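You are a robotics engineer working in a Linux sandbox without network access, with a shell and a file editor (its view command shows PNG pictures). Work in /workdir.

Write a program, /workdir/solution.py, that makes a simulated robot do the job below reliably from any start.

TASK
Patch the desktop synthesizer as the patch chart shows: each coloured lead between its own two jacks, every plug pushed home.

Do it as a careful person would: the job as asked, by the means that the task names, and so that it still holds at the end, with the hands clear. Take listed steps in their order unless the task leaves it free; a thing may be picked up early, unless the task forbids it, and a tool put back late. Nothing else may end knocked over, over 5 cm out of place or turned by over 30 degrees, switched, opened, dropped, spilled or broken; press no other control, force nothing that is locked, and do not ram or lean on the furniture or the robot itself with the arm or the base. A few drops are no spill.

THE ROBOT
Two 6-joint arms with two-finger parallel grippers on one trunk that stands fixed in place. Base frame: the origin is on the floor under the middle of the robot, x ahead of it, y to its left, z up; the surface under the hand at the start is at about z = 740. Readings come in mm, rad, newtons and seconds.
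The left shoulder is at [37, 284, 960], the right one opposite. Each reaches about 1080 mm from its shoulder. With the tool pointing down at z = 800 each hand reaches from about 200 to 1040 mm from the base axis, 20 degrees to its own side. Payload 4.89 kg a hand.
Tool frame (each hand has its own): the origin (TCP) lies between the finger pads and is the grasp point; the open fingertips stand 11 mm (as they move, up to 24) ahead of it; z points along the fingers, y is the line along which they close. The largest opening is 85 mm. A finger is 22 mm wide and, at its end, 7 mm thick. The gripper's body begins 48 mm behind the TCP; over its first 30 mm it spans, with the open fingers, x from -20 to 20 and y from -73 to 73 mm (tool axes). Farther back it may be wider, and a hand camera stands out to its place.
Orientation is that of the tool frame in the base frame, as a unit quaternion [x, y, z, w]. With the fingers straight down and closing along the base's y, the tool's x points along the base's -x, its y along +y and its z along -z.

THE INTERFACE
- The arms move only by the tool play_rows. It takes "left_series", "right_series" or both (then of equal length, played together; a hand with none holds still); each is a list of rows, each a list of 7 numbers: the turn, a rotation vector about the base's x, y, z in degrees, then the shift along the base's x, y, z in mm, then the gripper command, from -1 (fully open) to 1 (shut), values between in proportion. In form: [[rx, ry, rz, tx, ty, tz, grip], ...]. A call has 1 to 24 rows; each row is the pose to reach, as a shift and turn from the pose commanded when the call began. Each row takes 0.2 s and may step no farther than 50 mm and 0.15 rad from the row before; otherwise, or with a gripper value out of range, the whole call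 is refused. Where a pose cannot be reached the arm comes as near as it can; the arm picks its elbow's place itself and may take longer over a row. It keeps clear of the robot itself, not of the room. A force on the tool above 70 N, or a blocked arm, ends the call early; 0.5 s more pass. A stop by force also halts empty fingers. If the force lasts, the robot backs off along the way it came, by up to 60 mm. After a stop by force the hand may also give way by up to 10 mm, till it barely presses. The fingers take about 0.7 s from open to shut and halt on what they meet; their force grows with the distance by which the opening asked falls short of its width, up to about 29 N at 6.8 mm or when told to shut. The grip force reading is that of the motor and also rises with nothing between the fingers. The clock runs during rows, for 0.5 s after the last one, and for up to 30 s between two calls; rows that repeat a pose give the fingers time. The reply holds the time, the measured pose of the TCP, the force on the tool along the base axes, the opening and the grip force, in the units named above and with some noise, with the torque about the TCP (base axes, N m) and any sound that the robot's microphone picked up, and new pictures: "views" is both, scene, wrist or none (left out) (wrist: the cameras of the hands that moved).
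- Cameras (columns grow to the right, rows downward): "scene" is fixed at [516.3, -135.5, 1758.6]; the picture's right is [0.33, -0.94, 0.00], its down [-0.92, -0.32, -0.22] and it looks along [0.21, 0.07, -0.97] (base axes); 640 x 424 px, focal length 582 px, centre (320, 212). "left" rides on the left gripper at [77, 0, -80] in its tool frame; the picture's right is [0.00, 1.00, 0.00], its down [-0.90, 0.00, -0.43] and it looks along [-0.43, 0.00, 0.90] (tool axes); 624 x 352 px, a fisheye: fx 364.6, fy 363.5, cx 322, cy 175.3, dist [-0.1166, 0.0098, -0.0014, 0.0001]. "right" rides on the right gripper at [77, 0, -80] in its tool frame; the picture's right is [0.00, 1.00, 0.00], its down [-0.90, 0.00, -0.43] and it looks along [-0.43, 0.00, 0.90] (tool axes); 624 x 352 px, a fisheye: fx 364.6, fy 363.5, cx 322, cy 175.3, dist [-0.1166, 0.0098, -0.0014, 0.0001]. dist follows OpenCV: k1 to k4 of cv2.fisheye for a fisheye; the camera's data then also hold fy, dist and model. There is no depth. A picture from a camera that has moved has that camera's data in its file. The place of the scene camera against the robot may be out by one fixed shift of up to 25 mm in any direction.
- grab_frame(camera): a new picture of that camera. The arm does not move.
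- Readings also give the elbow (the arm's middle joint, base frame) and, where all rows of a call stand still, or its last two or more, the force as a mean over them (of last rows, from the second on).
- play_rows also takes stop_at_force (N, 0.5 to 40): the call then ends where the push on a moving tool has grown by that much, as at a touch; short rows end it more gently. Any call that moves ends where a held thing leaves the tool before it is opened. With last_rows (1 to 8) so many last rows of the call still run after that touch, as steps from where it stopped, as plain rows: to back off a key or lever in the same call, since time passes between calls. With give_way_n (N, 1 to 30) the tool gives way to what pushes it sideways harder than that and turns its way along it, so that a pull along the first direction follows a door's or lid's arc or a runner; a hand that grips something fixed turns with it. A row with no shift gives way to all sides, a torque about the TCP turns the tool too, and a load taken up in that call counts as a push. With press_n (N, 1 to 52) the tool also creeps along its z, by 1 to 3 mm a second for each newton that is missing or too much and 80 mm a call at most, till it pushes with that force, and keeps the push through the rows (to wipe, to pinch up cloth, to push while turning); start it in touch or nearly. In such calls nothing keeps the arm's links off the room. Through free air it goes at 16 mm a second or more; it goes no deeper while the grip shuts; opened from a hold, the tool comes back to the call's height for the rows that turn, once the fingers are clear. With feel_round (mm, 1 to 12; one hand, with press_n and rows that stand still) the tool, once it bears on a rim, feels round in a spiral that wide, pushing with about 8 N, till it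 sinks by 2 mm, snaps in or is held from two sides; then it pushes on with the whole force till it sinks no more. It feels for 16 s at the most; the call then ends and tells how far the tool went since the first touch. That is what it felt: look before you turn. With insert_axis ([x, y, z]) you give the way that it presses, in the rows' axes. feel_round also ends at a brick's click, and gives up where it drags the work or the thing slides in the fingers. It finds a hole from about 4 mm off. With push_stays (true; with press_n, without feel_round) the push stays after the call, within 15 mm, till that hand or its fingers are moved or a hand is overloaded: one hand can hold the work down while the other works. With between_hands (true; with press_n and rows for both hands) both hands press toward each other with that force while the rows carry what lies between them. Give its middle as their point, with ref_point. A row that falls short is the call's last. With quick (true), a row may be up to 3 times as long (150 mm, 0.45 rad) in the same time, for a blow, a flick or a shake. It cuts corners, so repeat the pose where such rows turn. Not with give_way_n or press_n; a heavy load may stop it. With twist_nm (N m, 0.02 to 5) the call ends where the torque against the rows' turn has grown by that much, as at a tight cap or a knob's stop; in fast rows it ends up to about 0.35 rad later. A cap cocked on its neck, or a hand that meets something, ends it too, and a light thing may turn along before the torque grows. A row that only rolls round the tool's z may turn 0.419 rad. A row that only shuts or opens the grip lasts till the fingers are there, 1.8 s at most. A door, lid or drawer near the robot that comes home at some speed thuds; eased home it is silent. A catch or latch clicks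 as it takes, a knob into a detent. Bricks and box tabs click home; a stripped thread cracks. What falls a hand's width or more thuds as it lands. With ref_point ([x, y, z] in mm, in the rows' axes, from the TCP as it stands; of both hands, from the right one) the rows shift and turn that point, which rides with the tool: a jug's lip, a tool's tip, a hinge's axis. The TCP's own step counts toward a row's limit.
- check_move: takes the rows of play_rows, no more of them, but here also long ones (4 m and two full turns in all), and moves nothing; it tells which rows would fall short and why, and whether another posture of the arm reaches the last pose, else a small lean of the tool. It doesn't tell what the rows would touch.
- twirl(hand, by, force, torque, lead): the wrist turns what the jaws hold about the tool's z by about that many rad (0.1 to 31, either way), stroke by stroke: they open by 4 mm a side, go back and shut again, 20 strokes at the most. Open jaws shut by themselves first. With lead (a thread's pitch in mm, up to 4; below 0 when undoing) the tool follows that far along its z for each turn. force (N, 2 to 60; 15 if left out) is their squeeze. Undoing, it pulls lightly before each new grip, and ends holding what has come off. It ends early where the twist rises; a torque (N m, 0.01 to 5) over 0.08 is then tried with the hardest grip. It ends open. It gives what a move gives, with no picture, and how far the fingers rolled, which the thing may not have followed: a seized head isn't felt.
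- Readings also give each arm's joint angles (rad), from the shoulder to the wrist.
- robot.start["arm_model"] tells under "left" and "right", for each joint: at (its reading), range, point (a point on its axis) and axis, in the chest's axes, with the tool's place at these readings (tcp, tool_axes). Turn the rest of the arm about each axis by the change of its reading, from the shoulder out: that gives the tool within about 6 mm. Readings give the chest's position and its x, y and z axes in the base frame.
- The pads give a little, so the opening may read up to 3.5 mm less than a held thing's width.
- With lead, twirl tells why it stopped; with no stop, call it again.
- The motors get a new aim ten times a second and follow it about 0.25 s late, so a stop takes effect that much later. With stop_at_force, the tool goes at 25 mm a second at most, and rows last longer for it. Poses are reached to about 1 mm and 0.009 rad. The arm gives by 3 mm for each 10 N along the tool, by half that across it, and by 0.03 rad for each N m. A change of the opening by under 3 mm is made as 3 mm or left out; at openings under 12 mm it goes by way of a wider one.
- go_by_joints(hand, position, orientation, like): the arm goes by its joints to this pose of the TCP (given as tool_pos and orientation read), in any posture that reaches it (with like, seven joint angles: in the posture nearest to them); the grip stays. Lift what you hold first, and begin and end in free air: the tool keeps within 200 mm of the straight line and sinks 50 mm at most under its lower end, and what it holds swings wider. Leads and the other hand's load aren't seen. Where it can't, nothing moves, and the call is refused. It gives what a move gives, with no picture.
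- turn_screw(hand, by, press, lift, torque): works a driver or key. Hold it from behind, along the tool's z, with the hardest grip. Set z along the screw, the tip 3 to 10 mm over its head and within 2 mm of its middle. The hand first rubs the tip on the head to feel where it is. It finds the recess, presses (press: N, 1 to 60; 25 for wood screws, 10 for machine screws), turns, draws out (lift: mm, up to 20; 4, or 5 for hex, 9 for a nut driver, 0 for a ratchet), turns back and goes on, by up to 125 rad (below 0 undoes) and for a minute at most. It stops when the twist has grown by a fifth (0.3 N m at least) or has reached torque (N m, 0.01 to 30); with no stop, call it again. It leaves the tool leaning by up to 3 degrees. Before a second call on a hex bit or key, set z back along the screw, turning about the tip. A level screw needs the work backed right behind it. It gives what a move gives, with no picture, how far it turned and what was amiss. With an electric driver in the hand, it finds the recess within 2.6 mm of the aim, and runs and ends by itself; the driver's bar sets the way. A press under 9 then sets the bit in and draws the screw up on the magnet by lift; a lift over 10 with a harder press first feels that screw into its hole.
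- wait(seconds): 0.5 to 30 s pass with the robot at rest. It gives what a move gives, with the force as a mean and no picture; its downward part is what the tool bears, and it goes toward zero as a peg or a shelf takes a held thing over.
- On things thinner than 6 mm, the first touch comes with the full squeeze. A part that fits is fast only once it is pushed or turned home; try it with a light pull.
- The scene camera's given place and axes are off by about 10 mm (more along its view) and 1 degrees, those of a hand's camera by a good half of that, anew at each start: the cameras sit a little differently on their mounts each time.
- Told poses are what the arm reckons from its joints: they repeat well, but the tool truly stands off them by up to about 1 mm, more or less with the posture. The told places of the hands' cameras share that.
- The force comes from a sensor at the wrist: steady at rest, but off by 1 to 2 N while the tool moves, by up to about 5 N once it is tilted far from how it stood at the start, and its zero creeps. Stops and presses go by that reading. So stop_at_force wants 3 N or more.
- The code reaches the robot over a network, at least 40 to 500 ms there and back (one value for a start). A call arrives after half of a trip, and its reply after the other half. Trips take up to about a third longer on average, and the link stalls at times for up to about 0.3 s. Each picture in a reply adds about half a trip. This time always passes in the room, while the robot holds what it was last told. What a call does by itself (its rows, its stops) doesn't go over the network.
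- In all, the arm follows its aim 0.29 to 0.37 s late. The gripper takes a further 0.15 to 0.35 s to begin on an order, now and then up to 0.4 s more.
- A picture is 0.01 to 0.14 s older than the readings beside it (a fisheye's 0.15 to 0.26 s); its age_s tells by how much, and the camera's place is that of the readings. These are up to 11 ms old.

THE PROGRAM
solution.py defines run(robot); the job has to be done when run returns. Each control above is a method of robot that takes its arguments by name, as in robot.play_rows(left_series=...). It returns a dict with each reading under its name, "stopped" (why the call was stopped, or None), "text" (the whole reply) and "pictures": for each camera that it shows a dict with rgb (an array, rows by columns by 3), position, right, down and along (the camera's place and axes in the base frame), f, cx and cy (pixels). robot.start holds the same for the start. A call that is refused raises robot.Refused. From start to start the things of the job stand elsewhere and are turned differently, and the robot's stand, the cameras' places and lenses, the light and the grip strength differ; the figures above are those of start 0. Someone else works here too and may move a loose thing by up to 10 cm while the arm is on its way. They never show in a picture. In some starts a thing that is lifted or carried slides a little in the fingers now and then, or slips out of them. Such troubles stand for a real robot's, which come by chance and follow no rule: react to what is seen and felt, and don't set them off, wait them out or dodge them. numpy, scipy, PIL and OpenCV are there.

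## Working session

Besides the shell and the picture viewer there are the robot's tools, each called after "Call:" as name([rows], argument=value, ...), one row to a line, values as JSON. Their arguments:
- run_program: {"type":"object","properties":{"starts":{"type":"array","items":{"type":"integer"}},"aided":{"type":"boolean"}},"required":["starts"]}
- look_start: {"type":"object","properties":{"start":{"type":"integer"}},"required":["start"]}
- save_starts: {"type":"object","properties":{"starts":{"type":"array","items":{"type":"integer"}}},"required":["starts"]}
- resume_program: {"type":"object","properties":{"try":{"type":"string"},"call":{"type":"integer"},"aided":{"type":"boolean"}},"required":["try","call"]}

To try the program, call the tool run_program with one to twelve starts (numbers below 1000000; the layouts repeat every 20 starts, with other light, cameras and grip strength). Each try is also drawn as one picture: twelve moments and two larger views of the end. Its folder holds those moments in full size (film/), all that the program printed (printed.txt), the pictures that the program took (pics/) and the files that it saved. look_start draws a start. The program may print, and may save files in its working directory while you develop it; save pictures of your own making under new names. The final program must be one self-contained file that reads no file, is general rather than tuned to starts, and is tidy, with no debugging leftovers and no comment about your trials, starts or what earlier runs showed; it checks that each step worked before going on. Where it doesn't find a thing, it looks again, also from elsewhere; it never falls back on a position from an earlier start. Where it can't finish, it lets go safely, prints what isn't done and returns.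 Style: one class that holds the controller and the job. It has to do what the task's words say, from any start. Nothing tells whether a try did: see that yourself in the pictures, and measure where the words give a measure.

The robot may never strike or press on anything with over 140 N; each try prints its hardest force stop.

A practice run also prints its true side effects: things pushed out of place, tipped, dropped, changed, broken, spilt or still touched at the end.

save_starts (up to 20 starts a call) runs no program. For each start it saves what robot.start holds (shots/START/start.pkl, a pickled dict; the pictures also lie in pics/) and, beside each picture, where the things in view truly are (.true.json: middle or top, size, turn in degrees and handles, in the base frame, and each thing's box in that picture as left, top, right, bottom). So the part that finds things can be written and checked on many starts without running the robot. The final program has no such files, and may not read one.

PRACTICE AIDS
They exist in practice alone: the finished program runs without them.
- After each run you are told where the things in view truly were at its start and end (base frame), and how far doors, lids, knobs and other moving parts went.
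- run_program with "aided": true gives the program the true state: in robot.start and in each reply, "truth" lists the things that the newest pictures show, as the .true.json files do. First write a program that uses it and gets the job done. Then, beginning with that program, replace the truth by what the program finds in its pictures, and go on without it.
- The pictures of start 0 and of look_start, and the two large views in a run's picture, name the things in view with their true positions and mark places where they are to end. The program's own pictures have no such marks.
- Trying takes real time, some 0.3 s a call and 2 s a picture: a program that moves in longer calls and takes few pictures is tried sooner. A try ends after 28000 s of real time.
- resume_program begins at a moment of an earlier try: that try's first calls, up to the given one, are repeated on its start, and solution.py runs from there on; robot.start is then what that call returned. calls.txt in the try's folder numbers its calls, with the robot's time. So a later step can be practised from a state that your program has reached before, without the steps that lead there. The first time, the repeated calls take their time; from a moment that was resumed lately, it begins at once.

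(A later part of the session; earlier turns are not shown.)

```bash
cd /workdir && sed -n 1,330p p1_job.py
```

```text
class Patcher:
    """Drives the two arms and does the job. A step that fails raises RuntimeError and is tried afresh."""

    def __init__(self, robot):
        self.robot = robot
        self.readings = dict(robot.start)
        chest, chest_axes = np.array(robot.start["chest position"]), np.array(robot.start["chest axes"]).T
        self.shoulder = {hand: chest + chest_axes @ [60, 420 * SIDE[hand], 0] for hand in HANDS}
        self.aim = {hand: self.pose(hand) for hand in HANDS}
        self.opening = dict.fromkeys(HANDS, WIDE)
        self.hold = dict.fromkeys(HANDS)
        self.mount = dict.fromkeys(HANDS, np.zeros(6))
        self.cast = dict.fromkeys(HANDS, np.ones(3, np.float32))
        self.synth = self.chart = None
        self.patch = {}
        self.plugged = set()
        self.last_seen = {}

    def note(self, *words):
        pass

    # Readings and plain moves

    def pose(self, hand):
        return (np.array(self.readings[hand + "_tool_pos"], float),
                Rotation.from_quat(self.readings[hand + "_orientation"]).as_matrix())

    def force(self, hand):
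        return np.array(self.readings.get(hand + "_mean force", self.readings[hand + "_contact_force"]), float)

    def play(self, hand, poses, rest=0, picture=False):
        """Run the hand through poses, one a row, and rest for some rows at the last."""
        poses = list(poses) + list(poses[-1:]) * rest
        heard = ""
        while poses:
            part, poses = poses[:24], poses[24:]
            tcp, axes = self.aim[hand]
            grip = 1 - 2 * self.opening[hand] / WIDE
            rows = [np.concatenate([np.degrees(rotvec(a @ axes.T)), p - tcp, [grip]]).tolist() for p, a in part]
            options = {"views": "wrist"} if picture and not poses else {}
            reply = self.robot.play_rows(**{hand + "_series": rows}, **options)
            self.readings = dict(reply)
            self.aim[hand] = part[-1]
            heard += reply["text"]
            if reply["stopped"] or length(self.pose(hand)[0] - part[-1][0]) > 20:
                self.aim[hand] = self.pose(hand)
                raise RuntimeError(f"the {hand} hand was held up ({reply['stopped']})")
        return heard

    def glide(self, hand, goal, step=20, **options):
        """Move straight to a pose."""
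        tcp, axes = self.aim[hand]
        spin = rotvec(goal[1] @ axes.T)
        count = int(max(1, np.ceil(length(goal[0] - tcp) / step), np.ceil(length(spin) / 0.12)))
        shares = np.arange(1, count + 1) / count
        return self.play(hand, [(tcp + (goal[0] - tcp) * k, from_rotvec(spin * k) @ axes) for k in shares], **options)

    def shift(self, hand, by, step=20, **options):
        return self.glide(hand, (self.aim[hand][0] + by, self.aim[hand][1]), step, **options)

    def set_fingers(self, hand, opening):
        self.opening[hand] = opening
        self.play(hand, [self.aim[hand]], rest=3)

    # What stands in the way

    def room(self):
        """Boxes round everything that the hands must keep off."""
        panel, axes = self.synth[:3], turn("z", self.synth[3])
        chart = np.array([self.synth[0] + 110, self.synth[1], 0]) if self.chart is None else self.chart
        foot, leaning = chart_frame(chart)
        upright, spare = turn("z", chart[2]), 70 * (self.chart is None)
        return [box(TABLE * UP, np.eye(3), [0, -2000, -500], [2000, 2000, 0]),
                box(panel, axes, SYNTH_HALF * [-1, -1, -2], SYNTH_HALF * [1, 1, 0]),
                box(panel, axes, [44, -140, 0], [66, 140, 15]),
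                box(foot, upright, [-10, -225 - spare, -54], [200, 225 + spare, 0]),
                box(foot, leaning, [0, -212 - spare, 0], [120, 212 + spare, 303]),
                box(foot, upright, [190, -2000, -54], [400, 2000, 1500]),
                box(foot, upright, [-600, DESK_HALF, -54], [200, 2000, 60]),
                box(foot, upright, [-600, -2000, -54], [200, -DESK_HALF, 60]),
                box(foot, upright, [-70, DESK_HALF + 60, 0], [200, 2000, 300])]

    def standing_plugs(self, height=BODY + BOOT):
        mouths = jack_points(self.synth)
        return [box(mouths[jack], np.eye(3), [-5, -5, 0], [5, 5, height]) for jack in self.plugged]

    def margins(self, hand, poses, opening, boxes, hold=None):
        """For each pose: room left to the joints' limits, to the finger pads, and to the rest of hand and wrist."""
        tcp, axes = (np.array(part) for part in zip(*poses))
        angles, stretch, links = arm_posture(self.shoulder[hand], SIDE[hand], tcp, axes)
        joints = np.min([812 - stretch, stretch - 300, 168 - abs(angles[:, 3]), 66 - abs(angles[:, 2]),
                         85 - abs(angles[:, 1])], axis=0)
        pads, rest = hand_shape(opening)
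        if hold is not None:
            pads = np.vstack([pads, [[*hold.shoulder + s * hold.pin, r] for s, r in ((PIN, 0), (0, 5), (-BODY, 5))]])
        pads, rest = ((box_distance(boxes, tcp[:, None] + part[:, :3] @ axes.transpose(0, 2, 1)) - part[:, 3]).min(1)
                      for part in (pads, rest))
        return joints, pads, np.minimum(rest, box_distance(boxes, links).min(1) - 56)

    def route(self, hand, goal, over, back):
        """Closely spaced poses to a goal, by way of a detour over and back toward the shoulder."""
        tcp, axes = (np.array(part) for part in zip(self.aim[hand], goal))
        angles = arm_posture(self.shoulder[hand], SIDE[hand], tcp, axes)[0]
        t = np.linspace(0, 1, 81)
        along = ramp(t, 0.1, 0.9) if over else t
        places = tcp[0] + along[:, None] * (tcp[1] - tcp[0])
        places += (back * np.sin(np.pi * along))[:, None] * unit((self.shoulder[hand] - places) * [1, 1, 0])
        if over:
            top = tcp[:, 2].max() + over
            places[:, 2] = np.interp(t, [0, 0.25, 0.75, 1], [tcp[0, 2], top, top, tcp[1, 2]])
        between = angles[0] + along[:, None] * (angles[1] - angles[0])
        return list(zip(places, turn("z", between[:, 0]) @ turn("YXZ", *between[:, 1:].T) @ TOOL_DOWN))

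    def travel(self, hand, goal, step=45, **options):
        """Go to a pose through free air, by the smallest detour that keeps clear."""
        boxes = self.room() + self.standing_plugs(110)
        opening = max(self.opening[hand], self.readings[hand + "_opening"])
        best = (-np.inf, None)
        for over, back in sorted(product((0, 1, 50, 110, 190), (0, 70, 150)), key=sum):
            path = self.route(hand, goal, over, back)
            spare = np.array(self.margins(hand, path[::2], opening, boxes, self.hold[hand]))
            wanted = np.minimum(np.minimum(spare[:, 0], spare[:, -1]) - 1, [0, 25, 25])
            lack = min((spare.min(1) - wanted).min(), 0)
            if lack > best[0] + 2 or lack == 0:
                best = (lack, path)
            if lack == 0:
                break
        path = best[1]
        joints, pads, rest = self.margins(hand, path[4:-4:2], opening, self.room(), self.hold[hand])
        if joints.min() < -4 or min(pads.min(), rest.min()) < 0:
            raise RuntimeError(f"the {hand} hand has no free way")
        tcp, axes = (np.array(part) for part in zip(*path))
        cost = np.cumsum(np.maximum(length(np.diff(tcp, axis=0)) / step,
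                                    length(rotvec(axes[1:] @ axes[:-1].transpose(0, 2, 1))) / 0.135))
        marks = np.interp(np.linspace(0, cost[-1], int(cost[-1]) + 2)[1:], np.append(0, cost), np.arange(len(path)))
        rows = []
        for mark in marks:
            i = min(int(mark), len(path) - 2)
            spin = rotvec(axes[i + 1] @ axes[i].T)
            rows.append((tcp[i] + (mark - i) * (tcp[i + 1] - tcp[i]), from_rotvec((mark - i) * spin) @ axes[i]))
        self.play(hand, rows, **options)

    def park(self, hand):
        place = self.shoulder[hand] * [0, 1, 0] + [450, 50 * SIDE[hand], TABLE + 330]
        if length(self.aim[hand][0] - place) > 5:
            self.travel(hand, (place, TOOL_DOWN))

    def take_over(self, hand):
        """Get the other hand out of this one's way."""
        self.park(HANDS[1 - HANDS.index(hand)])

    # Looking

    def view(self, hand, distance):
        """The hand camera's newest picture, with the place of its own fingers in it."""
        told = make_view(self.readings["pictures"][hand])
        view = remounted(told, self.mount[hand])
        view.told, view.cast, view.scale = told, self.cast[hand], view.focal[0] / distance
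        tcp, axes = self.pose(hand)
        half = self.readings[hand + "_opening"] / 2
        tip = hand_shape(2 * half)[0][0, 2]
        view.fingers = np.zeros(view.rgb.shape[:2], np.uint8)
        for side in (-1, 1):
            finger = [(x, side * (half + y), tip - z) for x in (-12, 12) for y, z in ((0, -1), (8, -1), (14, 8), (0, 40), (16, 40))]
            link = [(x, side * (half + y), z) for x in (-18, 18) for y, z in ((3, -16), (25, -16), (-half, -45), (45, -55))]
            for part in (finger, link):
                outline = project(view, tcp + np.array(part) @ axes.T).astype(np.int32)
                cv2.fillConvexPoly(view.fingers, cv2.convexHull(outline), 1)
        return view

    def look(self, hand, target, distance, direction, yaw=0):
        """Take a picture of a target from as near to a direction and distance as the arm and the room allow."""
        self.take_over(hand)
        self.opening[hand] = WIDE
        direction = unit(direction)
        ways = np.vstack([direction, sphere(160)])
        ways = ways[(ways @ direction > 0.7) & (ways[:, 2] > 0.25)]
        choices = list(product(ways, (1, 1.2, 1.5), (0, -35, 35, -70, 70)))
        eyes = np.array([target + way * distance * far for way, far, _ in choices])
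        poses = [gaze(eye, target, yaw + swing) for eye, (_, _, swing) in zip(eyes, choices)]
        joints, pads, rest = self.margins(hand, poses, WIDE, self.room() + self.standing_plugs(90))
        lines = target + np.linspace(0.08, 1, 24)[:, None] * (eyes - target)[:, None]
        blocked = box_distance(self.room()[1:], lines).min(1) < 7
        cost = np.array([np.degrees(np.arccos(min(way @ direction, 1))) + 50 * (far - 1) + 0.12 * abs(swing)
                         for way, far, swing in choices]) + 40 * blocked
        cost[(joints < 5) | (np.minimum(pads, rest) < 18)] = np.inf
        if not np.isfinite(cost.min()):
            raise RuntimeError(f"the {hand} hand can't look at {target.round()}")
        self.travel(hand, poses[cost.argmin()], rest=2, picture=True)
        return self.view(hand, length(eyes[cost.argmin()] - target))

    def sight(self, view, colour):
        like = likeness(view, colour)
        if colour == "white":
            glare = cv2.morphologyEx((like > 0.3).astype(np.uint8), cv2.MORPH_OPEN, disc(11 * view.scale))
            like[cv2.dilate(glare, disc(4 * view.scale)) > 0] = np.nan
        like[view.fingers > 0] = np.nan
        return view, like

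    def jack_field(self):
        return jack_points(self.synth).mean(0)

    def locate_synth(self):
        """Find the synthesizer in the first pictures, or else from other places."""
        around = np.array([720.0, 0.0, TABLE + 2 * SYNTH_HALF[2]])
        pictures = list(self.robot.start["pictures"].values())
        for hand, x in product(HANDS, (520, 640)):
            support, synth = max((find_synth(make_view(p), around, (300, 500)) for p in pictures), key=lambda s: s[0])
            if support >= 8:
                return synth
            self.glide(hand, (np.array([x, 200 * SIDE[hand], TABLE + 380]), TOOL_DOWN), 45, rest=2, picture=True)
            pictures = [self.readings["pictures"][hand]]
        raise RuntimeError("the synthesizer wasn't found")

    def look_at_synth(self, hand):
        """Look down on the jacks, and follow the synthesizer if it isn't where it was thought to be."""
        for distance in (250, 340, 420):
            view = self.look(hand, self.jack_field(), distance, [-0.25, 0, 1], self.synth[3])
            if self.chart is not None and len(jack_sightings(view, self.synth, 2.5)[0]) >= 12 - len(self.plugged):
                return view
            support, synth = find_synth(view, self.synth[:3], (200, 300))
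            if support >= 13 - len(self.plugged):
                self.synth = synth
                return view
        raise RuntimeError("the jacks aren't to be seen")

    def calibrate_camera(self, hand):
        for distance in (200, 230, 260):
            views = [self.look_at_synth(hand)]
            side, axes = SIDE[hand], turn("z", self.synth[3])
            for direction, yaw in (([-0.4, 0.5 * side, 0.8], -55 * side), ([-0.85, -0.1 * side, 0.5], 0),
                                   ([-0.3, -0.5 * side, 0.8], 10 * side)):
                views.append(self.look(hand, self.jack_field(), distance, axes @ direction, self.synth[3] + yaw))
            mount, synth, good = calibrate([view.told for view in views], self.synth)
            self.note("calibrated", hand, mount, synth, good)
            if good:
                self.mount[hand], self.synth = mount, synth
                self.cast[hand] = colour_cast([remounted(view.told, mount) for view in views], synth)
                return
        raise RuntimeError(f"the {hand} camera couldn't be calibrated")

    def study_chart(self, hand):
        for height, sideways in ((150, 0), (190, 0.25), (110, -0.25)):
            target = self.synth[:3] + [230, 0, height]
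            found = read_chart(self.look(hand, target, 340, [-0.95, sideways, 0.3]), self.synth)
            if found:
                self.chart, self.patch = found
                self.note("chart", *found)
                return

    def floor_under(self, point):
        inside = abs((point - self.synth[:3]) @ turn("z", self.synth[3]))[:2] < SYNTH_HALF[:2]
        return self.synth[2] if inside.all() else TABLE

    def loose_plugs(self, views, colour, around, reach):
        """The plugs of a colour that the views show outside the jacks, the plainest first."""
        sights = [self.sight(view, colour) for view in views]
        boxes = self.room() + self.standing_plugs(60)
        spots = thick_spots(sights, around, reach, lambda points: box_distance(boxes, points) > 3.5)
        plugs = []
        for plug in sorted((orient_plug(sights, spot, self.floor_under(spot)) for spot in spots[:6]), key=lambda p: -p.score):
            self.note("  candidate", colour, plug)
            if plug.score > 0.6 and all(length(plug.middle - other.middle) > 11 for other in plugs):
                plugs.append(plug)
        return plugs[:2 - len(self.plugged & set(self.patch[colour]))]

    def overview(self, hand, target):
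        side = SIDE[hand]
        return [self.look(hand, target, 330, direction) for direction in
                ([-0.55, -0.1 * side, 0.8], [-0.1, -0.3 * side, 1], [-0.3, 0.45 * side, 0.85])]

    def beside_synth(self, hand):
        return np.array([self.synth[0] - 60, self.synth[1] + 280 * SIDE[hand], TABLE])

    def nearer_hand(self, point):
        return "left" if point[1] > self.synth[1] else "right"

    def search(self, colour):
        """Look for a lead's loose plugs: where they were seen last, then all over the desk."""
        places = [self.beside_synth(hand) for hand in HANDS] + [self.jack_field() - [60, 0, 0]]
        known = self.last_seen.get(colour)
        if known is not None:
            places = [known] + sorted(places, key=lambda place: length(place - known))
        for place in places:
            plugs = self.loose_plugs(self.overview(self.nearer_hand(place), place), colour, place, (230, 260))
            if plugs:
                self.last_seen[colour] = np.mean([plug.middle for plug in plugs], axis=0)
                return plugs
        raise RuntimeError(f"no loose {colour} plug is to be seen")

    def examine(self, hand, colour, plug):
        """Look closely at a plug from two sides; gives its pose and the views."""
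        above = unit(UP - 0.99 * plug.pin * plug.pin[2] + [-0.3, 0, 0])
        across = unit(np.cross(plug.pin, above))
        views = [self.look(hand, plug.middle, 190, above + 0.8 * side * across + 0.3 * UP) for side in (-1, 1)]
        sights = [self.sight(view, colour) for view in views]
        closer = fit_plug(sights, plug.shoulder, plug.pin, self.floor_under(plug.middle))
        if closer.score < 0.7:
            near = self.loose_plugs(views, colour, plug.middle, (130, 130))
            if not near:
                raise RuntimeError(f"the {colour} plug isn't where it was seen")
            closer = min(near, key=lambda other: length(other.middle - plug.middle))
        self.note("examined", colour, closer)
        return closer, views

    # Taking a plug

    def grasp_pose(self, grasp, plug):
        side = unit(grasp.side - plug.pin * (grasp.side @ plug.pin))
        return tool_pose(grasp.hold, plug.shoulder, plug.pin, side)

    def plan_grasp(self, hand, plug, slants, back=2.0):
        """The best of the grasps with these slants that the arm and the room allow, or None."""
        level = unit(np.cross(UP, -plug.pin) + [0, 1e-6, 0])
        rolls = (0,) if abs(plug.pin[2]) < 0.05 else np.arange(-180, 180, 12)
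        grasps = [SimpleNamespace(slant=slant, depth=depth, hold=hold_on_plug(slant, depth, back), roll=roll,
                                  side=from_rotvec(np.radians(roll) * plug.pin) @ level)
                  for slant, depth, roll in product(slants, (8, 6.5, 5, 4), rolls)]
        poses = [self.grasp_pose(grasp, plug) for grasp in grasps]
        boxes = self.room() + self.standing_plugs()
        joints, pads, rest = self.margins(hand, poses, NARROW, boxes)
        ways = [unit(UP - axes[:, 2]) for _, axes in poses]
        before = self.margins(hand, [(tcp + 40 * way, axes) for (tcp, axes), way in zip(poses, ways)], NARROW, boxes)
        joints, rest = np.minimum(joints, before[0]), np.minimum(rest, before[2])
        cost = np.array([0.1 * abs(grasp.slant - slants[0]) + 3 * max(5 - grasp.depth, 0) - 0.3 * grasp.depth
                         + 6 * abs(grasp.side[2]) + 2 * axes[2, 2] for grasp, (_, axes) in zip(grasps, poses)])
        cost -= 0.3 * np.minimum(rest, 12) + 0.05 * np.minimum(joints, 30)
        cost[(joints < 0) | (pads < 0.4) | (rest < 0) | (before[1] < 10)] = np.inf
```

```bash
cd /workdir && sed -n '331,$p' p1_job.py; cat p2_dev.py; cat mk.sh
```

```text
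        best = cost.argmin()
        if np.isfinite(cost[best]):
            grasps[best].cost, grasps[best].way, grasps[best].hand = cost[best], ways[best], hand
            return grasps[best]
        return None

    def take(self, grasp, colour, plug, views):
        """Grasp a plug after a last look from right above it, and lift it a little."""
        hand = grasp.hand
        self.note("grasp", grasp)
        self.opening[hand] = NARROW
        tcp, axes = self.grasp_pose(grasp, plug)
        self.travel(hand, (tcp + 40 * grasp.way, axes), rest=2, picture=True)
        sights = [self.sight(view, colour) for view in views + [self.view(hand, 170)]]
        final = fit_plug(sights, plug.shoulder, plug.pin, self.floor_under(plug.middle))
        self.note("last look", colour, final)
        if 0 < final.scores[-1] < 0.45 or length(final.middle - plug.middle) > 6:
            raise RuntimeError(f"the {colour} plug has moved")
        tcp, axes = self.grasp_pose(grasp, final)
        tcp = tcp + max(0.9 - self.margins(hand, [(tcp, axes)], SHUT, self.room())[1][0], 0) * UP
        self.glide(hand, (tcp + 12 * grasp.way, axes), 15, rest=1)
        unloaded = self.force(hand)
        self.glide(hand, (tcp, axes), 6, rest=2)
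        self.note("down", self.pose(hand)[0] - tcp, self.force(hand) - unloaded)
        if length(self.force(hand) - unloaded) > 10:
            raise RuntimeError(f"the fingers met something beside the {colour} plug")
        self.set_fingers(hand, SHUT)
        tcp, axes = self.pose(hand)
        pin = unit(final.pin @ axes * [1, 0, 1])
        self.hold[hand] = SimpleNamespace(shoulder=(final.middle - tcp) @ axes * [1, 0, 1] + BODY / 2 * pin, pin=pin)
        self.note("closed", self.readings[hand + "_opening"], self.hold[hand], grasp.hold)
        self.shift(hand, 30 * grasp.way, 10, rest=1, picture=True)
        self.check_grip(hand, colour)

    def check_grip(self, hand, colour):
        if abs(self.readings[hand + "_opening"] - 2 * PLUG_RADIUS) > 1.8:
            raise RuntimeError(f"the {colour} plug isn't in the fingers as it should be")

    def let_go(self, hand):
        """Open the fingers a little and draw the hand back."""
        self.aim[hand] = self.aim[hand]
        self.set_fingers(hand, NARROW)
        self.hold[hand] = None
        self.shift(hand, -45 * self.aim[hand][1][:, 2], 15)

    def put_aside(self, grasp, colour, plug, views):
        """Move a plug that can't be taken for plugging to the nearest place where it can."""
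        hand = grasp.hand
        heading = np.degrees(np.arctan2(plug.pin[1], plug.pin[0])) % 360
        choices = sorted(product(np.arange(-160, 41, 20), np.arange(-120, 121, 20), (140, 160, 180, 200, 220)),
                         key=lambda c: np.hypot(c[0], c[1]) + abs(c[2] - heading))
        for x, y, angle in choices:
            middle, pin = np.array([plug.middle[0] + x, plug.middle[1] + y, TABLE + PLUG_RADIUS]), turn("z", angle)[:, 0]
            if self.floor_under(middle) > TABLE or not self.is_bare(views, middle, pin):
                continue
            goal = SimpleNamespace(middle=middle, pin=pin, shoulder=middle + BODY / 2 * pin)
            pose = tool_pose(hold_on_plug(45, 5), goal.shoulder, pin, np.cross(UP, -pin))
            joints, _, rest = self.margins(hand, [pose], NARROW, self.room() + self.standing_plugs())
            if joints[0] > 20 and rest[0] > 10:
                break
        else:
            raise RuntimeError(f"there is no free place for the {colour} plug")
        self.note("put aside", x, y, angle)
        self.take(grasp, colour, plug, views)
        tcp, axes = tool_pose(self.hold[hand], goal.shoulder, pin, np.cross(UP, -pin))
        tcp = tcp + max(1.5 - self.margins(hand, [(tcp, axes)], SHUT, self.room())[1][0], 0.5) * UP
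        self.travel(hand, (tcp + 30 * UP, axes), 25)
        self.glide(hand, (tcp, axes), 10)
        self.let_go(hand)
        return goal

    def is_bare(self, views, middle, pin):
        """Whether the views show only the wooden desk round the place of a lying plug."""
        points = plane_points(middle - PLUG_RADIUS * UP, np.array([pin, np.cross(UP, pin), UP]).T, 32, 22, 2)
        bare = np.zeros(points.shape[:2], bool)
        for view in views:
            if not hasattr(view, "wood"):
                r, _, _, warm, lime = shades(view)
                view.wood = ((r > 0.4) & (warm > 0.03) & (warm < 0.25) & (lime > 0.04) & (view.fingers == 0)
                             & (likeness(view, "yellow") < 0.5)).astype(np.float32)
            bare |= sample(view.wood, project(view, points)) > 0.5
        return bare.mean() > 0.99

    # Plugging in

    def plan_insertion(self, hand, jack, hold):
        """The best yaw of the hand for pushing a held plug into a jack, or None."""
        yaws = self.synth[3] + np.arange(-100, 101, 10)
        mouth = jack_points(self.synth)[jack]
        home, above = ([tool_pose(hold, mouth + height * UP, -UP, turn("z", yaw)[:, 1]) for yaw in yaws] for height in (0, 45))
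        joints, _, rest = self.margins(hand, home, NARROW, self.room() + self.standing_plugs())
        joints = np.minimum(joints, self.margins(hand, above, NARROW, self.room())[0])
        cables = self.margins(hand, home, NARROW, self.standing_plugs(80))[2]
        cost = 0.1 * abs(yaws - self.synth[3]) - 0.4 * np.minimum(cables, 10) - 0.1 * np.minimum(joints, 25)
        cost[(joints < 0) | (rest < -1)] = np.inf
        return yaws[cost.argmin()] if np.isfinite(cost.min()) else None

    def register(self, view, jack):
        """Where a jack is, by the rings that a close view shows."""
        index, pixels = jack_sightings(view, self.synth, 6, 0.75)
        mouths = jack_points(self.synth)
        near = length(mouths[index] - mouths[jack]) < 100
        index, pixels = index[near], pixels[near]
        if len(index) == 0:
            return None

        def misfit(x):
            return np.concatenate([(project(view, mouths[index] + x) - pixels).ravel(), x * [0.2, 0.2, 0.5]])

        fit = least_squares(misfit, np.zeros(3), loss="soft_l1", f_scale=0.5)
        self.note("registered", index, fit.x, fit.fun)
        return mouths[jack] + fit.x

    def insert(self, hand, colour, jack):
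        hold = self.hold[hand]
        yaw = self.plan_insertion(hand, jack, hold)
        if yaw is None:
            raise RuntimeError(f"the {hand} hand can't bring the {colour} plug to its jack")
        ahead, side = turn("z", yaw).T[:2]
        mouth = jack_points(self.synth)[jack]

        def pose(offset, depth):
            return tool_pose(hold, mouth + offset + (PIN - depth) * UP, -UP, side)

        def press(offset, depth, step=4):
            heard = self.glide(hand, pose(offset, depth), step, rest=2)
            tcp, axes = self.pose(hand)
            tip = tcp + axes @ (hold.shoulder + PIN * hold.pin) - mouth
            force = self.force(hand) - unloaded
            self.note("  press", offset @ turn("z", yaw), depth, "tip", tip @ turn("z", yaw), "force", force @ turn("z", yaw), "snap" in heard)
            return -tip[2], force, "snap" in heard

        self.note("insert", colour, JACKS[jack], "yaw", yaw)
        self.travel(hand, pose(0, -30), 30, rest=2, picture=True)
        self.check_grip(hand, colour)
        seen = self.register(self.view(hand, 150), jack)
        if seen is not None:
            mouth = seen
        self.glide(hand, pose(0, -4), 10, rest=2, picture=True)
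        unloaded = self.force(hand)
        lag = (pose(0, -4)[0] - self.pose(hand)[0]) * [1, 1, 0]
        for x, y in ((0, 0), (2, 0), (-2, 0), (0, 1.5), (0, -1.5), (4, 0), (-4, 0), (2, 1.5), (2, -1.5), (-2, 1.5), (-2, -1.5)):
            offset = lag + x * ahead + y * side
            if x or y:
                self.glide(hand, pose(offset, -3), 4)
            depth, force, _ = press(offset, 3.5)
            if depth > 1.0 or force[2] < 2.5:
                for goal in (8, 8, 8):
                    depth, force, _ = press(offset, goal)
                    if force[2] < 4.5:
                        break
                    offset = offset + np.clip(force * [1, 1, 0] / 2.5, -1.5, 1.5)
                if depth > 3:
                    for goal in (PIN + 7, PIN + 10):
                        depth, force, snapped = press(offset, goal)
                        if snapped:
                            self.glide(hand, pose(offset, depth + 1), 4, rest=1, picture=True)
                            self.plugged.add(jack)
                            self.let_go(hand)
                            return
                        offset = offset + np.clip(force * [1, 1, 0] / 2.5, -1.5, 1.5)
            self.glide(hand, pose(offset, -3), 6)
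        self.glide(hand, pose(0, -30), 10)
        raise RuntimeError(f"the {colour} plug didn't go into its jack")

    def recover(self):
        """After a failed step: lay down what a hand still holds, and get clear."""
        for hand in HANDS:
            if self.hold[hand] is not None and self.readings[hand + "_opening"] > 3:
                pin = np.array([-1.0, 0, 0])
                place = self.beside_synth(hand) + (PLUG_RADIUS + 6) * UP
                tcp, axes = tool_pose(self.hold[hand], place, pin, np.cross(UP, -pin))
                self.travel(hand, (tcp + 30 * UP, axes), 25)
                self.glide(hand, (tcp, axes), 10)
                self.let_go(hand)
            self.hold[hand] = None
            if self.pose(hand)[0][2] < self.synth[2] + 60:
                self.shift(hand, 50 * UP, 15)

    def plug_one(self, colour):
        """Take one of a lead's loose plugs and push it home."""
        plugs = self.search(colour)
        hand = self.nearer_hand(plugs[0].middle)
        free = [jack for jack in self.patch[colour] if jack not in self.plugged]
        jack = min(free, key=lambda j: (JACKS[j][1], length(jack_points(self.synth)[j] - plugs[0].middle)))
        slants = [s for s in (50, 45, 55, 60, 39) if self.plan_insertion(hand, jack, hold_on_plug(s, 5)) is not None]
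        if not slants:
            raise RuntimeError(f"the {hand} hand can't reach the {colour} jack")

        def ease(plug):
            grasp = self.plan_grasp(hand, plug, slants)
            return (0, grasp.cost) if grasp else (1, -box_distance(self.room()[1:], plug.middle))

        plug = min(plugs, key=ease)
        for _ in range(3):
            plug, views = self.examine(hand, colour, plug)
            grasp = self.plan_grasp(hand, plug, slants)
            if grasp:
                self.take(grasp, colour, plug, views)
                self.insert(hand, colour, jack)
                self.last_seen[colour] = (self.last_seen[colour] + self.beside_synth(hand) - [0, 80 * SIDE[hand], 0]) / 2
                return
            grasp = self.plan_grasp(hand, plug, (10, 0, 20, -10, 30, -20))
            if not grasp:
                break
            plug = self.put_aside(grasp, colour, plug, views)
        raise RuntimeError(f"the {colour} plug can't be grasped")

    def survey(self):
        self.synth = self.locate_synth()
        for hand in HANDS:
            self.calibrate_camera(hand)
            if self.chart is None:
                self.study_chart(hand)
        if self.chart is None:
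            raise RuntimeError("the chart couldn't be read")

    def work(self):
        self.survey()
        for colour in COLOURS:
            self.last_seen[colour] = self.beside_synth("right" if colour in ("red", "yellow") else "left")
        for colour in ("red", "yellow", "blue", "green", "white"):
            for _ in range(5):
                if set(self.patch[colour]) <= self.plugged:
                    break
                try:
                    self.plug_one(colour)
                except RuntimeError as trouble:
                    print(f"{colour}: {trouble}")
                    self.recover()
        for hand in HANDS:
            self.park(hand)
        print("plugged", sorted(self.plugged))


def run(robot):
    Patcher(robot).work()


# ---- development hooks ----
import pickle, time, traceback, os
np.set_printoptions(precision=2, suppress=True, linewidth=200)
def fmt(w):
    if isinstance(w, SimpleNamespace):
        if hasattr(w,'score'): return 'mid %s head %.0f el %.1f sc %.2f %s'%(w.middle.round(1),np.degrees(np.arctan2(w.pin[1],w.pin[0]))%360,np.degrees(np.arcsin(w.pin[2])),w.score,w.scores)+(' free z %.1f el %.1f sc %.2f'%(w.free.middle[2],np.degrees(np.arcsin(w.free.pin[2])),w.free.score) if hasattr(w,'free') else '')
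        if hasattr(w,'slant'): return '%s slant %s depth %s roll %s cost %.1f'%(w.hand,w.slant,w.depth,w.roll,w.cost)
        if hasattr(w,'shoulder'): return 'hold %s %.1f'%(w.shoulder.round(1),np.degrees(np.arctan2(w.pin[2],w.pin[0])))
    if isinstance(w,(float,np.floating)): return '%.2f'%w
    return str(w)
class Spy:
    def __init__(s,r): s.r=r; s.start=r.start; s.Refused=r.Refused; s.n=0; s.truth={}; s.clock=0
    def __getattr__(s,name):
        def call(**k):
            rep=getattr(s.r,name)(**k); s.n+=1; s.clock=rep.get('clock',s.clock)
            if rep.get('truth') is not None: s.truth=rep['truth']
            return rep
        return call
class Dev(Patcher):
    def __init__(s,robot):
        super().__init__(Spy(robot)); s.f=open('notes.txt','w'); s.nv=0; os.makedirs('views',exist_ok=True)
    def note(s,*words):
        t='[%d|%.0f|v%d] '%(s.robot.n,s.robot.clock,s.nv)+' '.join(map(fmt,words))
        p=[w for w in words if isinstance(w,SimpleNamespace) and hasattr(w,'score')]
        T=[x for x in s.robot.truth if 'plug' in x['name']]
        if p and T:
            c=p[0].shoulder-10*p[0].pin; x=min(T,key=lambda x:length(x['centre']-c)); e=c-x['centre']
            t+=' || %s along %.1f side %.1f z %.1f tilt %s'%(x['name'][:3],e@p[0].pin,np.cross(p[0].pin,e)[2],e[2],x['tilt'])
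        s.f.write(t+'\n'); s.f.flush()
    def view(s,hand,distance):
        v=super().view(hand,distance); s.nv+=1
        d=SimpleNamespace(**{k:x for k,x in vars(v).items() if k!='told'}); d.hand=hand; d.tool=s.pose(hand); d.truth=s.robot.truth; d.hold=s.hold[hand]; d.synth=s.synth; d.call=s.robot.n; d.opening=s.readings[hand+'_opening']; d.plugged=set(s.plugged); d.chart=s.chart
        pickle.dump(d,open('views/%03d.pkl'%s.nv,'wb')); return v
    def play(s,hand,poses,rest=0,picture=False):
        try: r=super().play(hand,poses,rest,picture)
        except RuntimeError as e: s.note('PLAY',e); raise
        if picture and s.hold[hand] is not None:
            s.view(hand,150)
            T=[x for x in s.robot.truth if 'plug' in x['name']]; tcp,ax=s.pose(hand); h=s.hold[hand]
            if T:
                c=tcp+ax@(h.shoulder-10*h.pin); x=min(T,key=lambda x:length(x['centre']-c))
                s.note('    held truth',x['name'][:3],'true-est',np.array(x['centre'])-c,'tilt',x['tilt'],'yaw',x['yaw'],'est tilt %.1f'%np.degrees(np.arccos(abs((ax@h.pin)[2]))),'open',s.readings[hand+'_opening'])
        return r
    def plug_one(s,colour):
        pickle.dump({k:getattr(s,k) for k in ('mount','cast','synth','chart','patch','plugged','last_seen')},open('state_%d.pkl'%s.robot.n,'wb'))
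        s.note('==== plug_one',colour)
        try: return super().plug_one(colour)
        except RuntimeError as e: s.note('TROUBLE',e); raise
def run(robot):
    d=Dev(robot); t=time.time()
    try: d.work()
    except Exception: d.note(traceback.format_exc()); print(traceback.format_exc()[-600:])
    print('clock',d.robot.clock,'real',round(time.time()-t))
cat p0_head.py p1_job.py > job.py; cat job.py p2_dev.py > solution.py; python3 -c "import solution"
```

```bash
cd /workdir && ls; ls runs; cat sm.py; cat vw.py; cat plan_view.py; cat mt.py; ls runs/011_start0 runs/011_start0/film; ls shots | head -30; cat shots/15/pics/*scene.true.json | head -c 5000
```

```text
__pycache__
base.py
cam.py
dataset.py
job.py
lib.py
mk.sh
mont.py
mt.py
p0_head.py
p1_job.py
p2_dev.py
pics
plan_view.py
runs
shots
sm.py
solution.py
start0
stats.py
t1.py
t10.py
t11.py
t2.py
t3.py
t4.py
t5.py
t6.py
t7.py
t8.py
t9.py
tmp
vis.py
vw.py
002_start1
003_start0
004_start0
005_start0
006_start0
008_start13
008_start15
008_start18
008_start3
008_start4
008_start9
009_start0
010_start0
011_start0
011_start15
011_start2
011_start7
import sys,re
lines=open(sys.argv[1]+'/notes.txt').read().split('\n')
lo,hi=(int(sys.argv[2]),int(sys.argv[3])) if len(sys.argv)>3 else (0,1e9)
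out=[];n=0
for l in lines:
    m=re.match(r'\[(\d+)\|',l)
    if m: n=int(m[1])
    if not lo<=n<=hi: continue
    if any(k in l for k in ('candidate','closed','registered','====','chart','calibrated',' down ')): continue
    if 'press' in l:
        t=re.search(r'\] ([\d.]+) tip \[(.*?)\] force \[(.*?)\] (\w+)',l); s=' %g>%.1f/%.0fN%s'%(float(t[1]),-float(t[2].split()[2]),float(t[3].split()[2]),'!' if t[4]=='True' else '')
        if out and 'PRESS' in out[-1]: out[-1]=(out[-1]+s)[:200]
        else: out.append(l.split(']')[0]+'] PRESS'+s)
        continue
    l=re.sub(r' free z.*?\|\|',' ||',l); l=re.sub(r' +',' ',l).replace('held truth','H').replace('true-est ','')
    if ' H ' in l and out and (' H ' in out[-1] or 'PRESS' in out[-1]): continue
    out.append(l[:170])
print('\n'.join(out))
from job import *
import pickle,sys,glob
def load(run,n): return pickle.load(open(glob.glob(f'runs/{run}*')[0]+'/views/%03d.pkl'%n,'rb'))
def outline(im,v,sh,pin,k,o,col=(0,255,255)):
    side=unit(np.cross(pin,sh-v.pos))
    pts=[(14,0),(14,1.75),(0,1.75),(0,5.9),(-24,5.9),(-24,3.6),(-34,2.4)]; pts=pts+[(s,-t) for s,t in pts[::-1]]
    P=(project(v,np.array([sh+s*pin+t*side for s,t in pts]))-o+0.5)*k-0.5
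    cv2.polylines(im,[P.round().astype(np.int32)],True,col,1,cv2.LINE_AA)
def crop(v,centre,w,h,k,gamma=1):
    c=project(v,centre).round().astype(int); o=c-[w//2,h//2]
    im=cv2.getRectSubPix(v.rgb[...,::-1].copy(),(w,h),(o[0]+(w-1)/2,o[1]+(h-1)/2))
    im=(255*(im/255.)**gamma).astype(np.uint8)
    return cv2.resize(im,None,fx=k,fy=k,interpolation=cv2.INTER_CUBIC),o
def grid(ims,cols,out='tmp/a.png'):
    ims=list(ims)
    while len(ims)%cols: ims.append(ims[0]*0)
    cv2.imwrite(out,np.vstack([np.hstack(ims[i:i+cols]) for i in range(0,len(ims),cols)]))
def held(v):
    tcp,ax=v.tool; return tcp+ax@v.hold.shoulder, ax@v.hold.pin
import json,glob,numpy as np,cv2
COL=dict(red=(0,0,255),blue=(255,80,0),yellow=(0,200,230),green=(0,160,0),white=(120,120,120))
def things(i):
    seen={}
    for f in glob.glob(f'shots/{i}/pics/*.true.json'):
        for t in json.load(open(f))['things']:
            seen[(t['name'],tuple(t['centre']))]=t
    return list(seen.values())
if __name__=='__main__':
  ims=[]
  for i in range(20):
    im=np.full((300,560,3),255,np.uint8)
    P=lambda p:(int(280-p[1]*0.45),int((1100-p[0])*0.45))
    for t in things(i):
        c=np.array(t['centre']); n=t['name']; col=COL.get(n.split()[0],(0,0,0))
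        if 'plug' in n:
            a=np.radians(t['yaw']+90); d=np.array([np.cos(a),np.sin(a),0]); cv2.line(im,P(c-24*d),P(c+10*d),col,5); cv2.line(im,P(c),P(c+24*d),col,1)
        elif 'lead' in n:
            cv2.polylines(im,[np.array([P(p) for p in t['corners']])],True,col,1)
        elif 'size' in t and 'yaw' in t:
            a=np.radians(t['yaw']); R=np.array([[np.cos(a),-np.sin(a)],[np.sin(a),np.cos(a)]]); s=np.array(t['size'][:2])/2
            cv2.polylines(im,[np.array([P(c[:2]+R@(s*k)) for k in ((1,1),(1,-1),(-1,-1),(-1,1))])],True,(0,0,0),1)
            cv2.putText(im,n[:10],P(c),0,0.35,(0,0,0))
    cv2.putText(im,str(i),(3,20),0,0.8,(0,0,0),2); cv2.rectangle(im,(0,0),(559,299),(0,0,0)); ims.append(im)
  cv2.imwrite('tmp/plans.png',np.vstack([np.hstack(ims[i:i+4]) for i in range(0,20,4)]))
import cv2,numpy as np,sys,glob
def mont(files,out,cols=2,scale=1.0):
    ims=[]
    for f in files:
        im=cv2.imread(f) if isinstance(f,str) else f
        if im.shape[:2]!=(352,624): im=cv2.resize(im,(624,352),interpolation=cv2.INTER_AREA)
        if scale!=1: im=cv2.resize(im,None,fx=scale,fy=scale,interpolation=cv2.INTER_AREA if scale<1 else cv2.INTER_CUBIC)
        if isinstance(f,str): cv2.putText(im,f.split('/')[-1][:-4],(3,14),0,0.5,(0,255,255),1)
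        ims.append(im)
    while len(ims)%cols: ims.append(ims[0]*0)
    cv2.imwrite(out,np.vstack([np.hstack(ims[i:i+cols]) for i in range(0,len(ims),cols)]))
if __name__=='__main__':
    mont(sys.argv[4:],sys.argv[1],int(sys.argv[2]),float(sys.argv[3]))
runs/011_start0:
calls.txt
film
film.png
notes.txt
pics
printed.txt
solution.py
state_11.pkl
state_117.pkl
state_123.pkl
state_129.pkl
state_135.pkl
state_153.pkl
state_171.pkl
state_190.pkl
state_214.pkl
state_235.pkl
state_259.pkl
state_266.pkl
state_351.pkl
state_375.pkl
state_96.pkl
views

runs/011_start0/film:
00_0s.png
01_40s.png
02_76s.png
03_98s.png
04_139s.png
05_196s.png
06_283s.png
07_396s.png
08_549s.png
09_643s.png
10_754s.png
11_866s.png
0
1
10
11
12
13
14
15
16
17
18
19
2
20
21
22
23
24
25
26
27
28
29
3
30
31
32
33
34
35
{"time_s": 0.0, "things": [{"name": "red synth lead", "centre": [679.0, -211.0, 742.0], "corners": [[585.0, -232.0, 746.0], [601.0, -269.0, 746.0], [757.0, -191.0, 742.0], [745.0, -165.0, 742.0]], "top_z": 746.0, "box": [350, 292, 383, 305]}, {"name": "red mini plug", "centre": [564.0, -242.0, 746.0], "size": [12.0, 12.0, 48.0], "yaw": 115.0, "tilt": 90, "foot_top_z": [740.0, 752.0], "box": [365, 336, 377, 358]}, {"name": "red mini plug", "centre": [580.0, -278.0, 746.0], "size": [12.0, 12.0, 48.0], "yaw": 115.0, "tilt": 90, "foot_top_z": [740.0, 752.0], "box": [391, 329, 401, 349]}, {"name": "blue synth lead", "centre": [666.0, 90.0, 742.0], "corners": [[570.0, 74.0, 746.0], [749.0, 73.0, 742.0], [750.0, 99.0, 742.0], [572.0, 114.0, 746.0]], "top_z": 746.0, "box": [152, 216, 200, 322]}, {"name": "blue mini plug", "centre": [549.0, 115.0, 746.0], "size": [12.0, 12.0, 48.0], "yaw": 87.0, "tilt": 90, "foot_top_z": [740.0, 752.0], "box": [145, 319, 155, 349]}, {"name": "blue mini plug", "centre":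 [547.0, 75.0, 746.0], "size": [12.0, 12.0, 48.0], "yaw": 87.0, "tilt": 90, "foot_top_z": [740.0, 752.0], "box": [169, 322, 179, 352]}, {"name": "yellow synth lead", "centre": [692.0, -371.0, 742.0], "corners": [[595.0, -362.0, 746.0], [600.0, -402.0, 746.0], [773.0, -377.0, 742.0], [768.0, -348.0, 742.0]], "top_z": 746.0}, {"name": "yellow mini plug", "centre": [572.0, -365.0, 746.0], "size": [12.0, 12.0, 48.0], "yaw": 97.0, "tilt": 90, "foot_top_z": [740.0, 752.0]}, {"name": "yellow mini plug", "centre": [577.0, -404.0, 746.0], "size": [12.0, 12.0, 48.0], "yaw": 97.0, "tilt": 90, "foot_top_z": [740.0, 752.0]}, {"name": "green synth lead", "centre": [836.0, 90.0, 742.0], "corners": [[742.0, 97.0, 746.0], [742.0, 57.0, 746.0], [917.0, 89.0, 742.0], [912.0, 120.0, 742.0]], "top_z": 746.0, "box": [180, 132, 207, 224]}, {"name": "green mini plug", "centre": [719.0, 97.0, 746.0], "size": [12.0, 12.0, 48.0], "yaw": 90.0, "tilt": 90, "foot_top_z": [740.0, 752.0], "box": [175, 222, 184, 249]}, {"name": "green mini plug", "centre": [719.0, 57.0, 746.0], "size": [12.0, 12.0, 48.0], "yaw": 90.0, "tilt": 90, "foot_top_z": [740.0, 752.0], "box": [198, 224, 207, 251]}, {"name": "white synth lead", "centre": [836.0, 227.0, 742.0], "corners": [[740.0, 213.0, 746.0], [914.0, 207.0, 742.0], [917.0, 239.0, 742.0], [742.0, 253.0, 746.0]], "top_z": 746.0, "box": [92, 127, 140, 218]}, {"name": "white mini plug", "centre": [719.0, 254.0, 746.0], "size": [12.0, 12.0, 48.0], "yaw": 87.0, "tilt": 90, "foot_top_z": [740.0, 752.0], "box": [84, 215, 94, 241]}, {"name": "white mini plug", "centre": [717.0, 214.0, 746.0], "size": [12.0, 12.0, 48.0], "yaw": 87.0, "tilt": 90, "foot_top_z": [740.0, 752.0], "box": [107, 218, 117, 244]}, {"name": "desktop synthesizer", "centre": [737.0, -147.0, 772.0], "size":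 [324.0, 180.0, 64.0], "yaw": -93.0, "tilt": 0, "foot_top_z": [740.0, 804.0], "box": [214, 167, 423, 297]}]}
```

```bash
cd /workdir && python3 plan_view.py && python3 sm.py runs/011_start2 | head -90
```

```text
[16|54|v14] examined red mid [ 662.6 -216.2 745.9] head 154 el 0.0 sc 0.84 [0.81 0.85] || red along -0.4 side 1.3 z -0.1 tilt 90
[16|54|v14] grasp right slant 50 depth 5 roll 0 cost -7.8
[17|57|v15] last look red mid [ 662.3 -216.1 745.9] head 154 el 0.0 sc 0.84 [0.81 0.84 0.82] || red along -0.1 side 1.3 z -0.1 tilt 90
[21|65|v16] H red [-0.16 0.08 0.1 ] tilt 90 yaw 64.00 est tilt 90.0 open 11.50
[21|65|v16] insert red (1, 0) yaw 9.48
[22|70|v17] H red [ 0.91 0.34 -0.13] tilt 1 yaw 101.00 est tilt 0.2 open 11.50
[24|74|v19] PRESS 3.5>2.0/3N 8>5.7/3N 21>12.6/15N!
[34|100|v25] examined red mid [ 793.5 -115.8 748. ] head 288 el -14.8 sc 0.91 [0.92 0.88] || red along 0.5 side -1.0 z -0.5 tilt 74
[34|100|v25] TROUBLE the red plug can't be grasped
[39|116|v30] examined red mid [ 793.5 -116.1 748.3] head 288 el -14.1 sc 0.93 [0.91 0.92] || red along 0.6 side -1.1 z -0.1 tilt 74
[39|116|v30] TROUBLE the red plug can't be grasped
[45|134|v35] examined red mid [ 793.5 -115.9 748. ] head 289 el -16.4 sc 0.91 [0.91 0.88] || red along 0.5 side -1.0 z -0.5 tilt 74
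[45|134|v35] TROUBLE the red plug can't be grasped
[51|152|v40] examined red mid [ 793.7 -116. 748. ] head 289 el -16.5 sc 0.91 [0.91 0.88] || red along 0.7 side -0.9 z -0.5 tilt 74
[51|152|v40] TROUBLE the red plug can't be grasped
[56|170|v45] examined yellow mid [ 561.8 -200.3 745.9] head 199 el 0.0 sc 0.83 [0.78 0.87] || yel along 0.0 side -0.1 z -0.1 tilt 90
[56|170|v45] grasp right slant 39 depth 5 roll 0 cost -7.1
[57|174|v46] last look yellow mid [ 561.7 -200.3 745.9] head 200 el 0.0 sc 0.83 [0.76 0.88 0.79] || yel along 0.1 side -0.0 z -0.1 tilt 90
[61|183|v47] H yel [-0.67 -0.23 -0.5 ] tilt 90 yaw 110.00 est tilt 90.0 open 11.50
[61|183|v47] insert yellow (4, 0) yaw 9.48
[62|187|v48] H yel [ 0.45 0.61 -0.29] tilt 1 yaw 105.00 est tilt 0.2 open 11.50
[64|191|v50] PRESS 3.5>1.7/3N 8>6.2/4N 21>12.6/16N!
[74|218|v56] examined yellow mid [ 555.5 -147.5 745.9] head 216 el 0.0 sc 0.79 [0.71 0.85] || yel along -0.1 side -0.3 z -0.1 tilt 90
[74|218|v56] put aside 0 -60 200
[74|218|v56] grasp right slant 0 depth 5 roll 0 cost -5.6
[75|222|v57] last look yellow mid [ 555.6 -147.5 745.9] head 216 el 0.0 sc 0.81 [0.72 0.84 0.83] || yel along -0.2 side -0.3 z -0.1 tilt 90
[79|230|v58] H yel [-0.09 0.16 -0. ] tilt 90 yaw 125.00 est tilt 90.0 open 11.50
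[85|244|v60] examined yellow mid [ 560. -201.5 745.9] head 224 el 0.0 sc 0.82 [0.78 0.85] || yel along -0.5 side 0.3 z -0.1 tilt 90
[85|244|v60] grasp right slant 39 depth 5 roll 0 cost -5.1
[86|249|v61] last look yellow mid [ 559.6 -201.9 745.9] head 224 el 0.0 sc 0.85 [0.77 0.86 0.86] || yel along 0.1 side 0.3 z -0.1 tilt 90
[90|258|v62] H yel [ 0.82 0.42 -0.5 ] tilt 90 yaw 135.00 est tilt 90.0 open 11.20
[90|258|v62] insert yellow (1, 1) yaw 9.48
[91|262|v63] H yel [0.94 0.17 0.55] tilt 1 yaw 37.00 est tilt 0.2 open 11.20
[93|266|v65] PRESS 3.5>2.6/2N 8>4.5/6N 8>6.9/3N 21>13.6/15N!
[105|298|v71] examined blue mid [531.3 336.3 745.9] head 143 el 0.0 sc 0.86 [0.82 0.87] || blu along -2.0 side 1.6 z -0.1 tilt 90
[105|298|v71] grasp left slant 50 depth 5 roll 0 cost -7.8
[106|302|v72] last look blue mid [531.1 336.4 745.9] head 143 el 0.0 sc 0.87 [0.82 0.87 0.87] || blu along -1.8 side 1.6 z -0.1 tilt 90
[110|310|v73] H blu [-1.7 1.15 0.5 ] tilt 90 yaw 54.00 est tilt 90.0 open 11.50
[110|310|v73] insert blue (3, 0) yaw 9.48
[111|315|v74] H blu [ 1.72 0.08 -0.13] tilt 1 yaw 100.00 est tilt 0.2 open 11.50
[113|319|v76] PRESS 3.5>2.7/5N 8>6.8/3N 21>13.8/15N!
[123|347|v82] examined blue mid [584.3 298. 748.8] head 113 el -14.9 sc 0.84 [0.8 0.87] || blu along -1.9 side 1.2 z 0.3 tilt 74
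[123|347|v82] grasp left slant 45 depth 8 roll 0 cost -8.7
[124|351|v83] last look blue mid [584. 298.1 749. ] head 113 el -14.7 sc 0.84 [0.8 0.85 0.83] || blu along -1.7 side 1.5 z 0.5 tilt 74
[128|359|v84] H blu [ 0.33 1.65 -0.86] tilt 75 yaw 24.00 est tilt 75.3 open 11.50
[128|359|v84] insert blue (0, 1) yaw 9.48
[129|364|v85] H blu [ 2.03 0.52 -0.71] tilt 2 yaw 107.00 est tilt 0.4 open 11.50
[131|368|v87] PRESS 3.5>0.6/9N 3.5>-0.8/9N 3.5>2.5/2N 8>6.9/4N 21>13.2/19N!
[142|387|v88] TROUBLE the left hand has no free way
[148|407|v93] examined green mid [631.4 355.4 745.9] head 190 el 0.0 sc 0.89 [0.85 0.9 ] || gre along -0.1 side 2.0 z -0.1 tilt 90
[148|407|v93] grasp left slant 50 depth 5 roll 0 cost -7.8
[149|412|v94] last look green mid [631.2 355.3 745.9] head 190 el 0.0 sc 0.82 [0.85 0.9 0.7 ] || gre along 0.2 side 2.0 z -0.1 tilt 90
[153|419|v95] H gre [-0.28 0.58 0.1 ] tilt 90 yaw 100.00 est tilt 90.0 open 11.50
[153|419|v95] insert green (5, 0) yaw 9.48
[155|427|v96] H gre [1.14 0.52 0.44] tilt 0 yaw 100.00 est tilt 0.3 open 11.50
[157|431|v98] PRESS 3.5>1.0/5N 3.5>0.4/7N 3.5>1.4/5N 8>4.9/7N 8>5.2/6N 8>6.9/3N 21>14.3/14N!
[175|472|v104] examined green mid [664.2 240.5 763.5] head 125 el -56.5 sc 0.88 [0.84 0.89] || gre along -2.1 side 0.7 z 1.8 tilt 34
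[175|472|v104] grasp left slant 50 depth 8 roll 24 cost -5.9
[176|476|v105] last look green mid [664.3 240.4 763.6] head 125 el -57.0 sc 0.88 [0.83 0.89 0.85] || gre along -2.3 side 0.7 z 2.0 tilt 34
[180|484|v106] H gre [-0.58 1.58 -1.56] tilt 34 yaw -103.00 est tilt 33.0 open 11.50
[180|484|v106] insert green (4, 1) yaw 9.48
[181|489|v107] H gre [ 1. 0.63 -1.53] tilt 1 yaw -10.00 est tilt 0.2 open 11.50
[183|493|v109] PRESS 3.5>-0.7/9N 3.5>-1.7/9N 3.5>-1.3/11N 3.5>2.2/4N 8>6.0/4N 21>12.3/18N!
[202|537|v115] examined white mid [557. 454. 748.] head 178 el 4.9 sc 0.74 [0.76 0.71] || whi along 1.2 side 1.0 z 2.2 tilt 90
[202|537|v115] grasp left slant 39 depth 6.5 roll 0 cost -7.4
[203|542|v116] last look white mid [557.4 453.2 745.9] head 181 el 0.0 sc 0.66 [0.7 0.68 0.39] || whi along 0.6 side 1.8 z -0.1 tilt 90
[203|542|v116] TROUBLE the white plug has moved
[209|564|v121] examined white mid [556.7 413.9 748.6] head 178 el 4.7 sc 0.76 [0.7 0.79] || whi along 0.5 side 1.0 z 2.7 tilt 90
[209|564|v121] grasp left slant 45 depth 8 roll 0 cost -8.0
[210|568|v122] last look white mid [556.7 413.9 748.6] head 178 el 4.7 sc 0.69 [0.7 0.79 0.32] || whi along 0.5 side 1.0 z 2.7 tilt 90
[210|568|v122] TROUBLE the white plug has moved
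[216|590|v127] examined white mid [556.9 413.5 748.2] head 179 el 4.2 sc 0.80 [0.77 0.8 ] || whi along 0.3 side 1.4 z 2.3 tilt 90
[216|590|v127] grasp left slant 50 depth 6.5 roll 0 cost -8.0
[217|594|v128] last look white mid [557. 413.4 748. ] head 180 el 3.7 sc 0.77 [0.76 0.8 0.7 ] || whi along 0.1 side 1.6 z 2.1 tilt 90
[221|602|v129] H whi [ 0.68 0.5 -2.52] tilt 90 yaw 90.00 est tilt 86.3 open 11.50
[221|602|v129] insert white (3, 1) yaw 9.48
[222|608|v130] H whi [3.18 0.75 1.04] tilt 3 yaw 101.00 est tilt 0.1 open 11.50
[224|612|v132] PRESS 3.5>1.4/6N 8>1.4/15N 8>1.5/15N 8>1.3/15N 3.5>1.6/6N 8>1.8/15N 8>1.8/15N 8>1.9/14N 3.5>1.4/5N 8>1.4/15N 8>1.4/15N 8>1.5/15N 3.5>1.4/6N 8>1.4/15N 8>1.5/15N 8>1.4/15N 3.5>1.7/4N 8>1.
[291|720|v132] TROUBLE the white plug didn't go into its jack
[301|751|v137] examined white mid [673.3 326.8 742.1] head 343 el -31.4 sc 0.74 [0. 0.75] || whi along 75.2 side -11.9 z -5.0 tilt 86
[301|751|v137] grasp left slant 45 depth 5 roll 0 cost -7.1
[302|759|v138] last look white mid [673.3 326.8 742.1] head 343 el -31.4 sc 0.44 [0. 0.75 0.3 ] || whi along 78.1 side -12.2 z -7.0 tilt 79
[302|759|v138] TROUBLE the white plug has moved
[311|795|v146] examined white mid [578.2 110.5 852.1] head 180 el 40.0 sc 0.65 [0.69 0.51] || yel along 19.2 side 14.9 z 53.3 tilt 0
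[311|795|v146] TROUBLE there is no free place for the white plug
```

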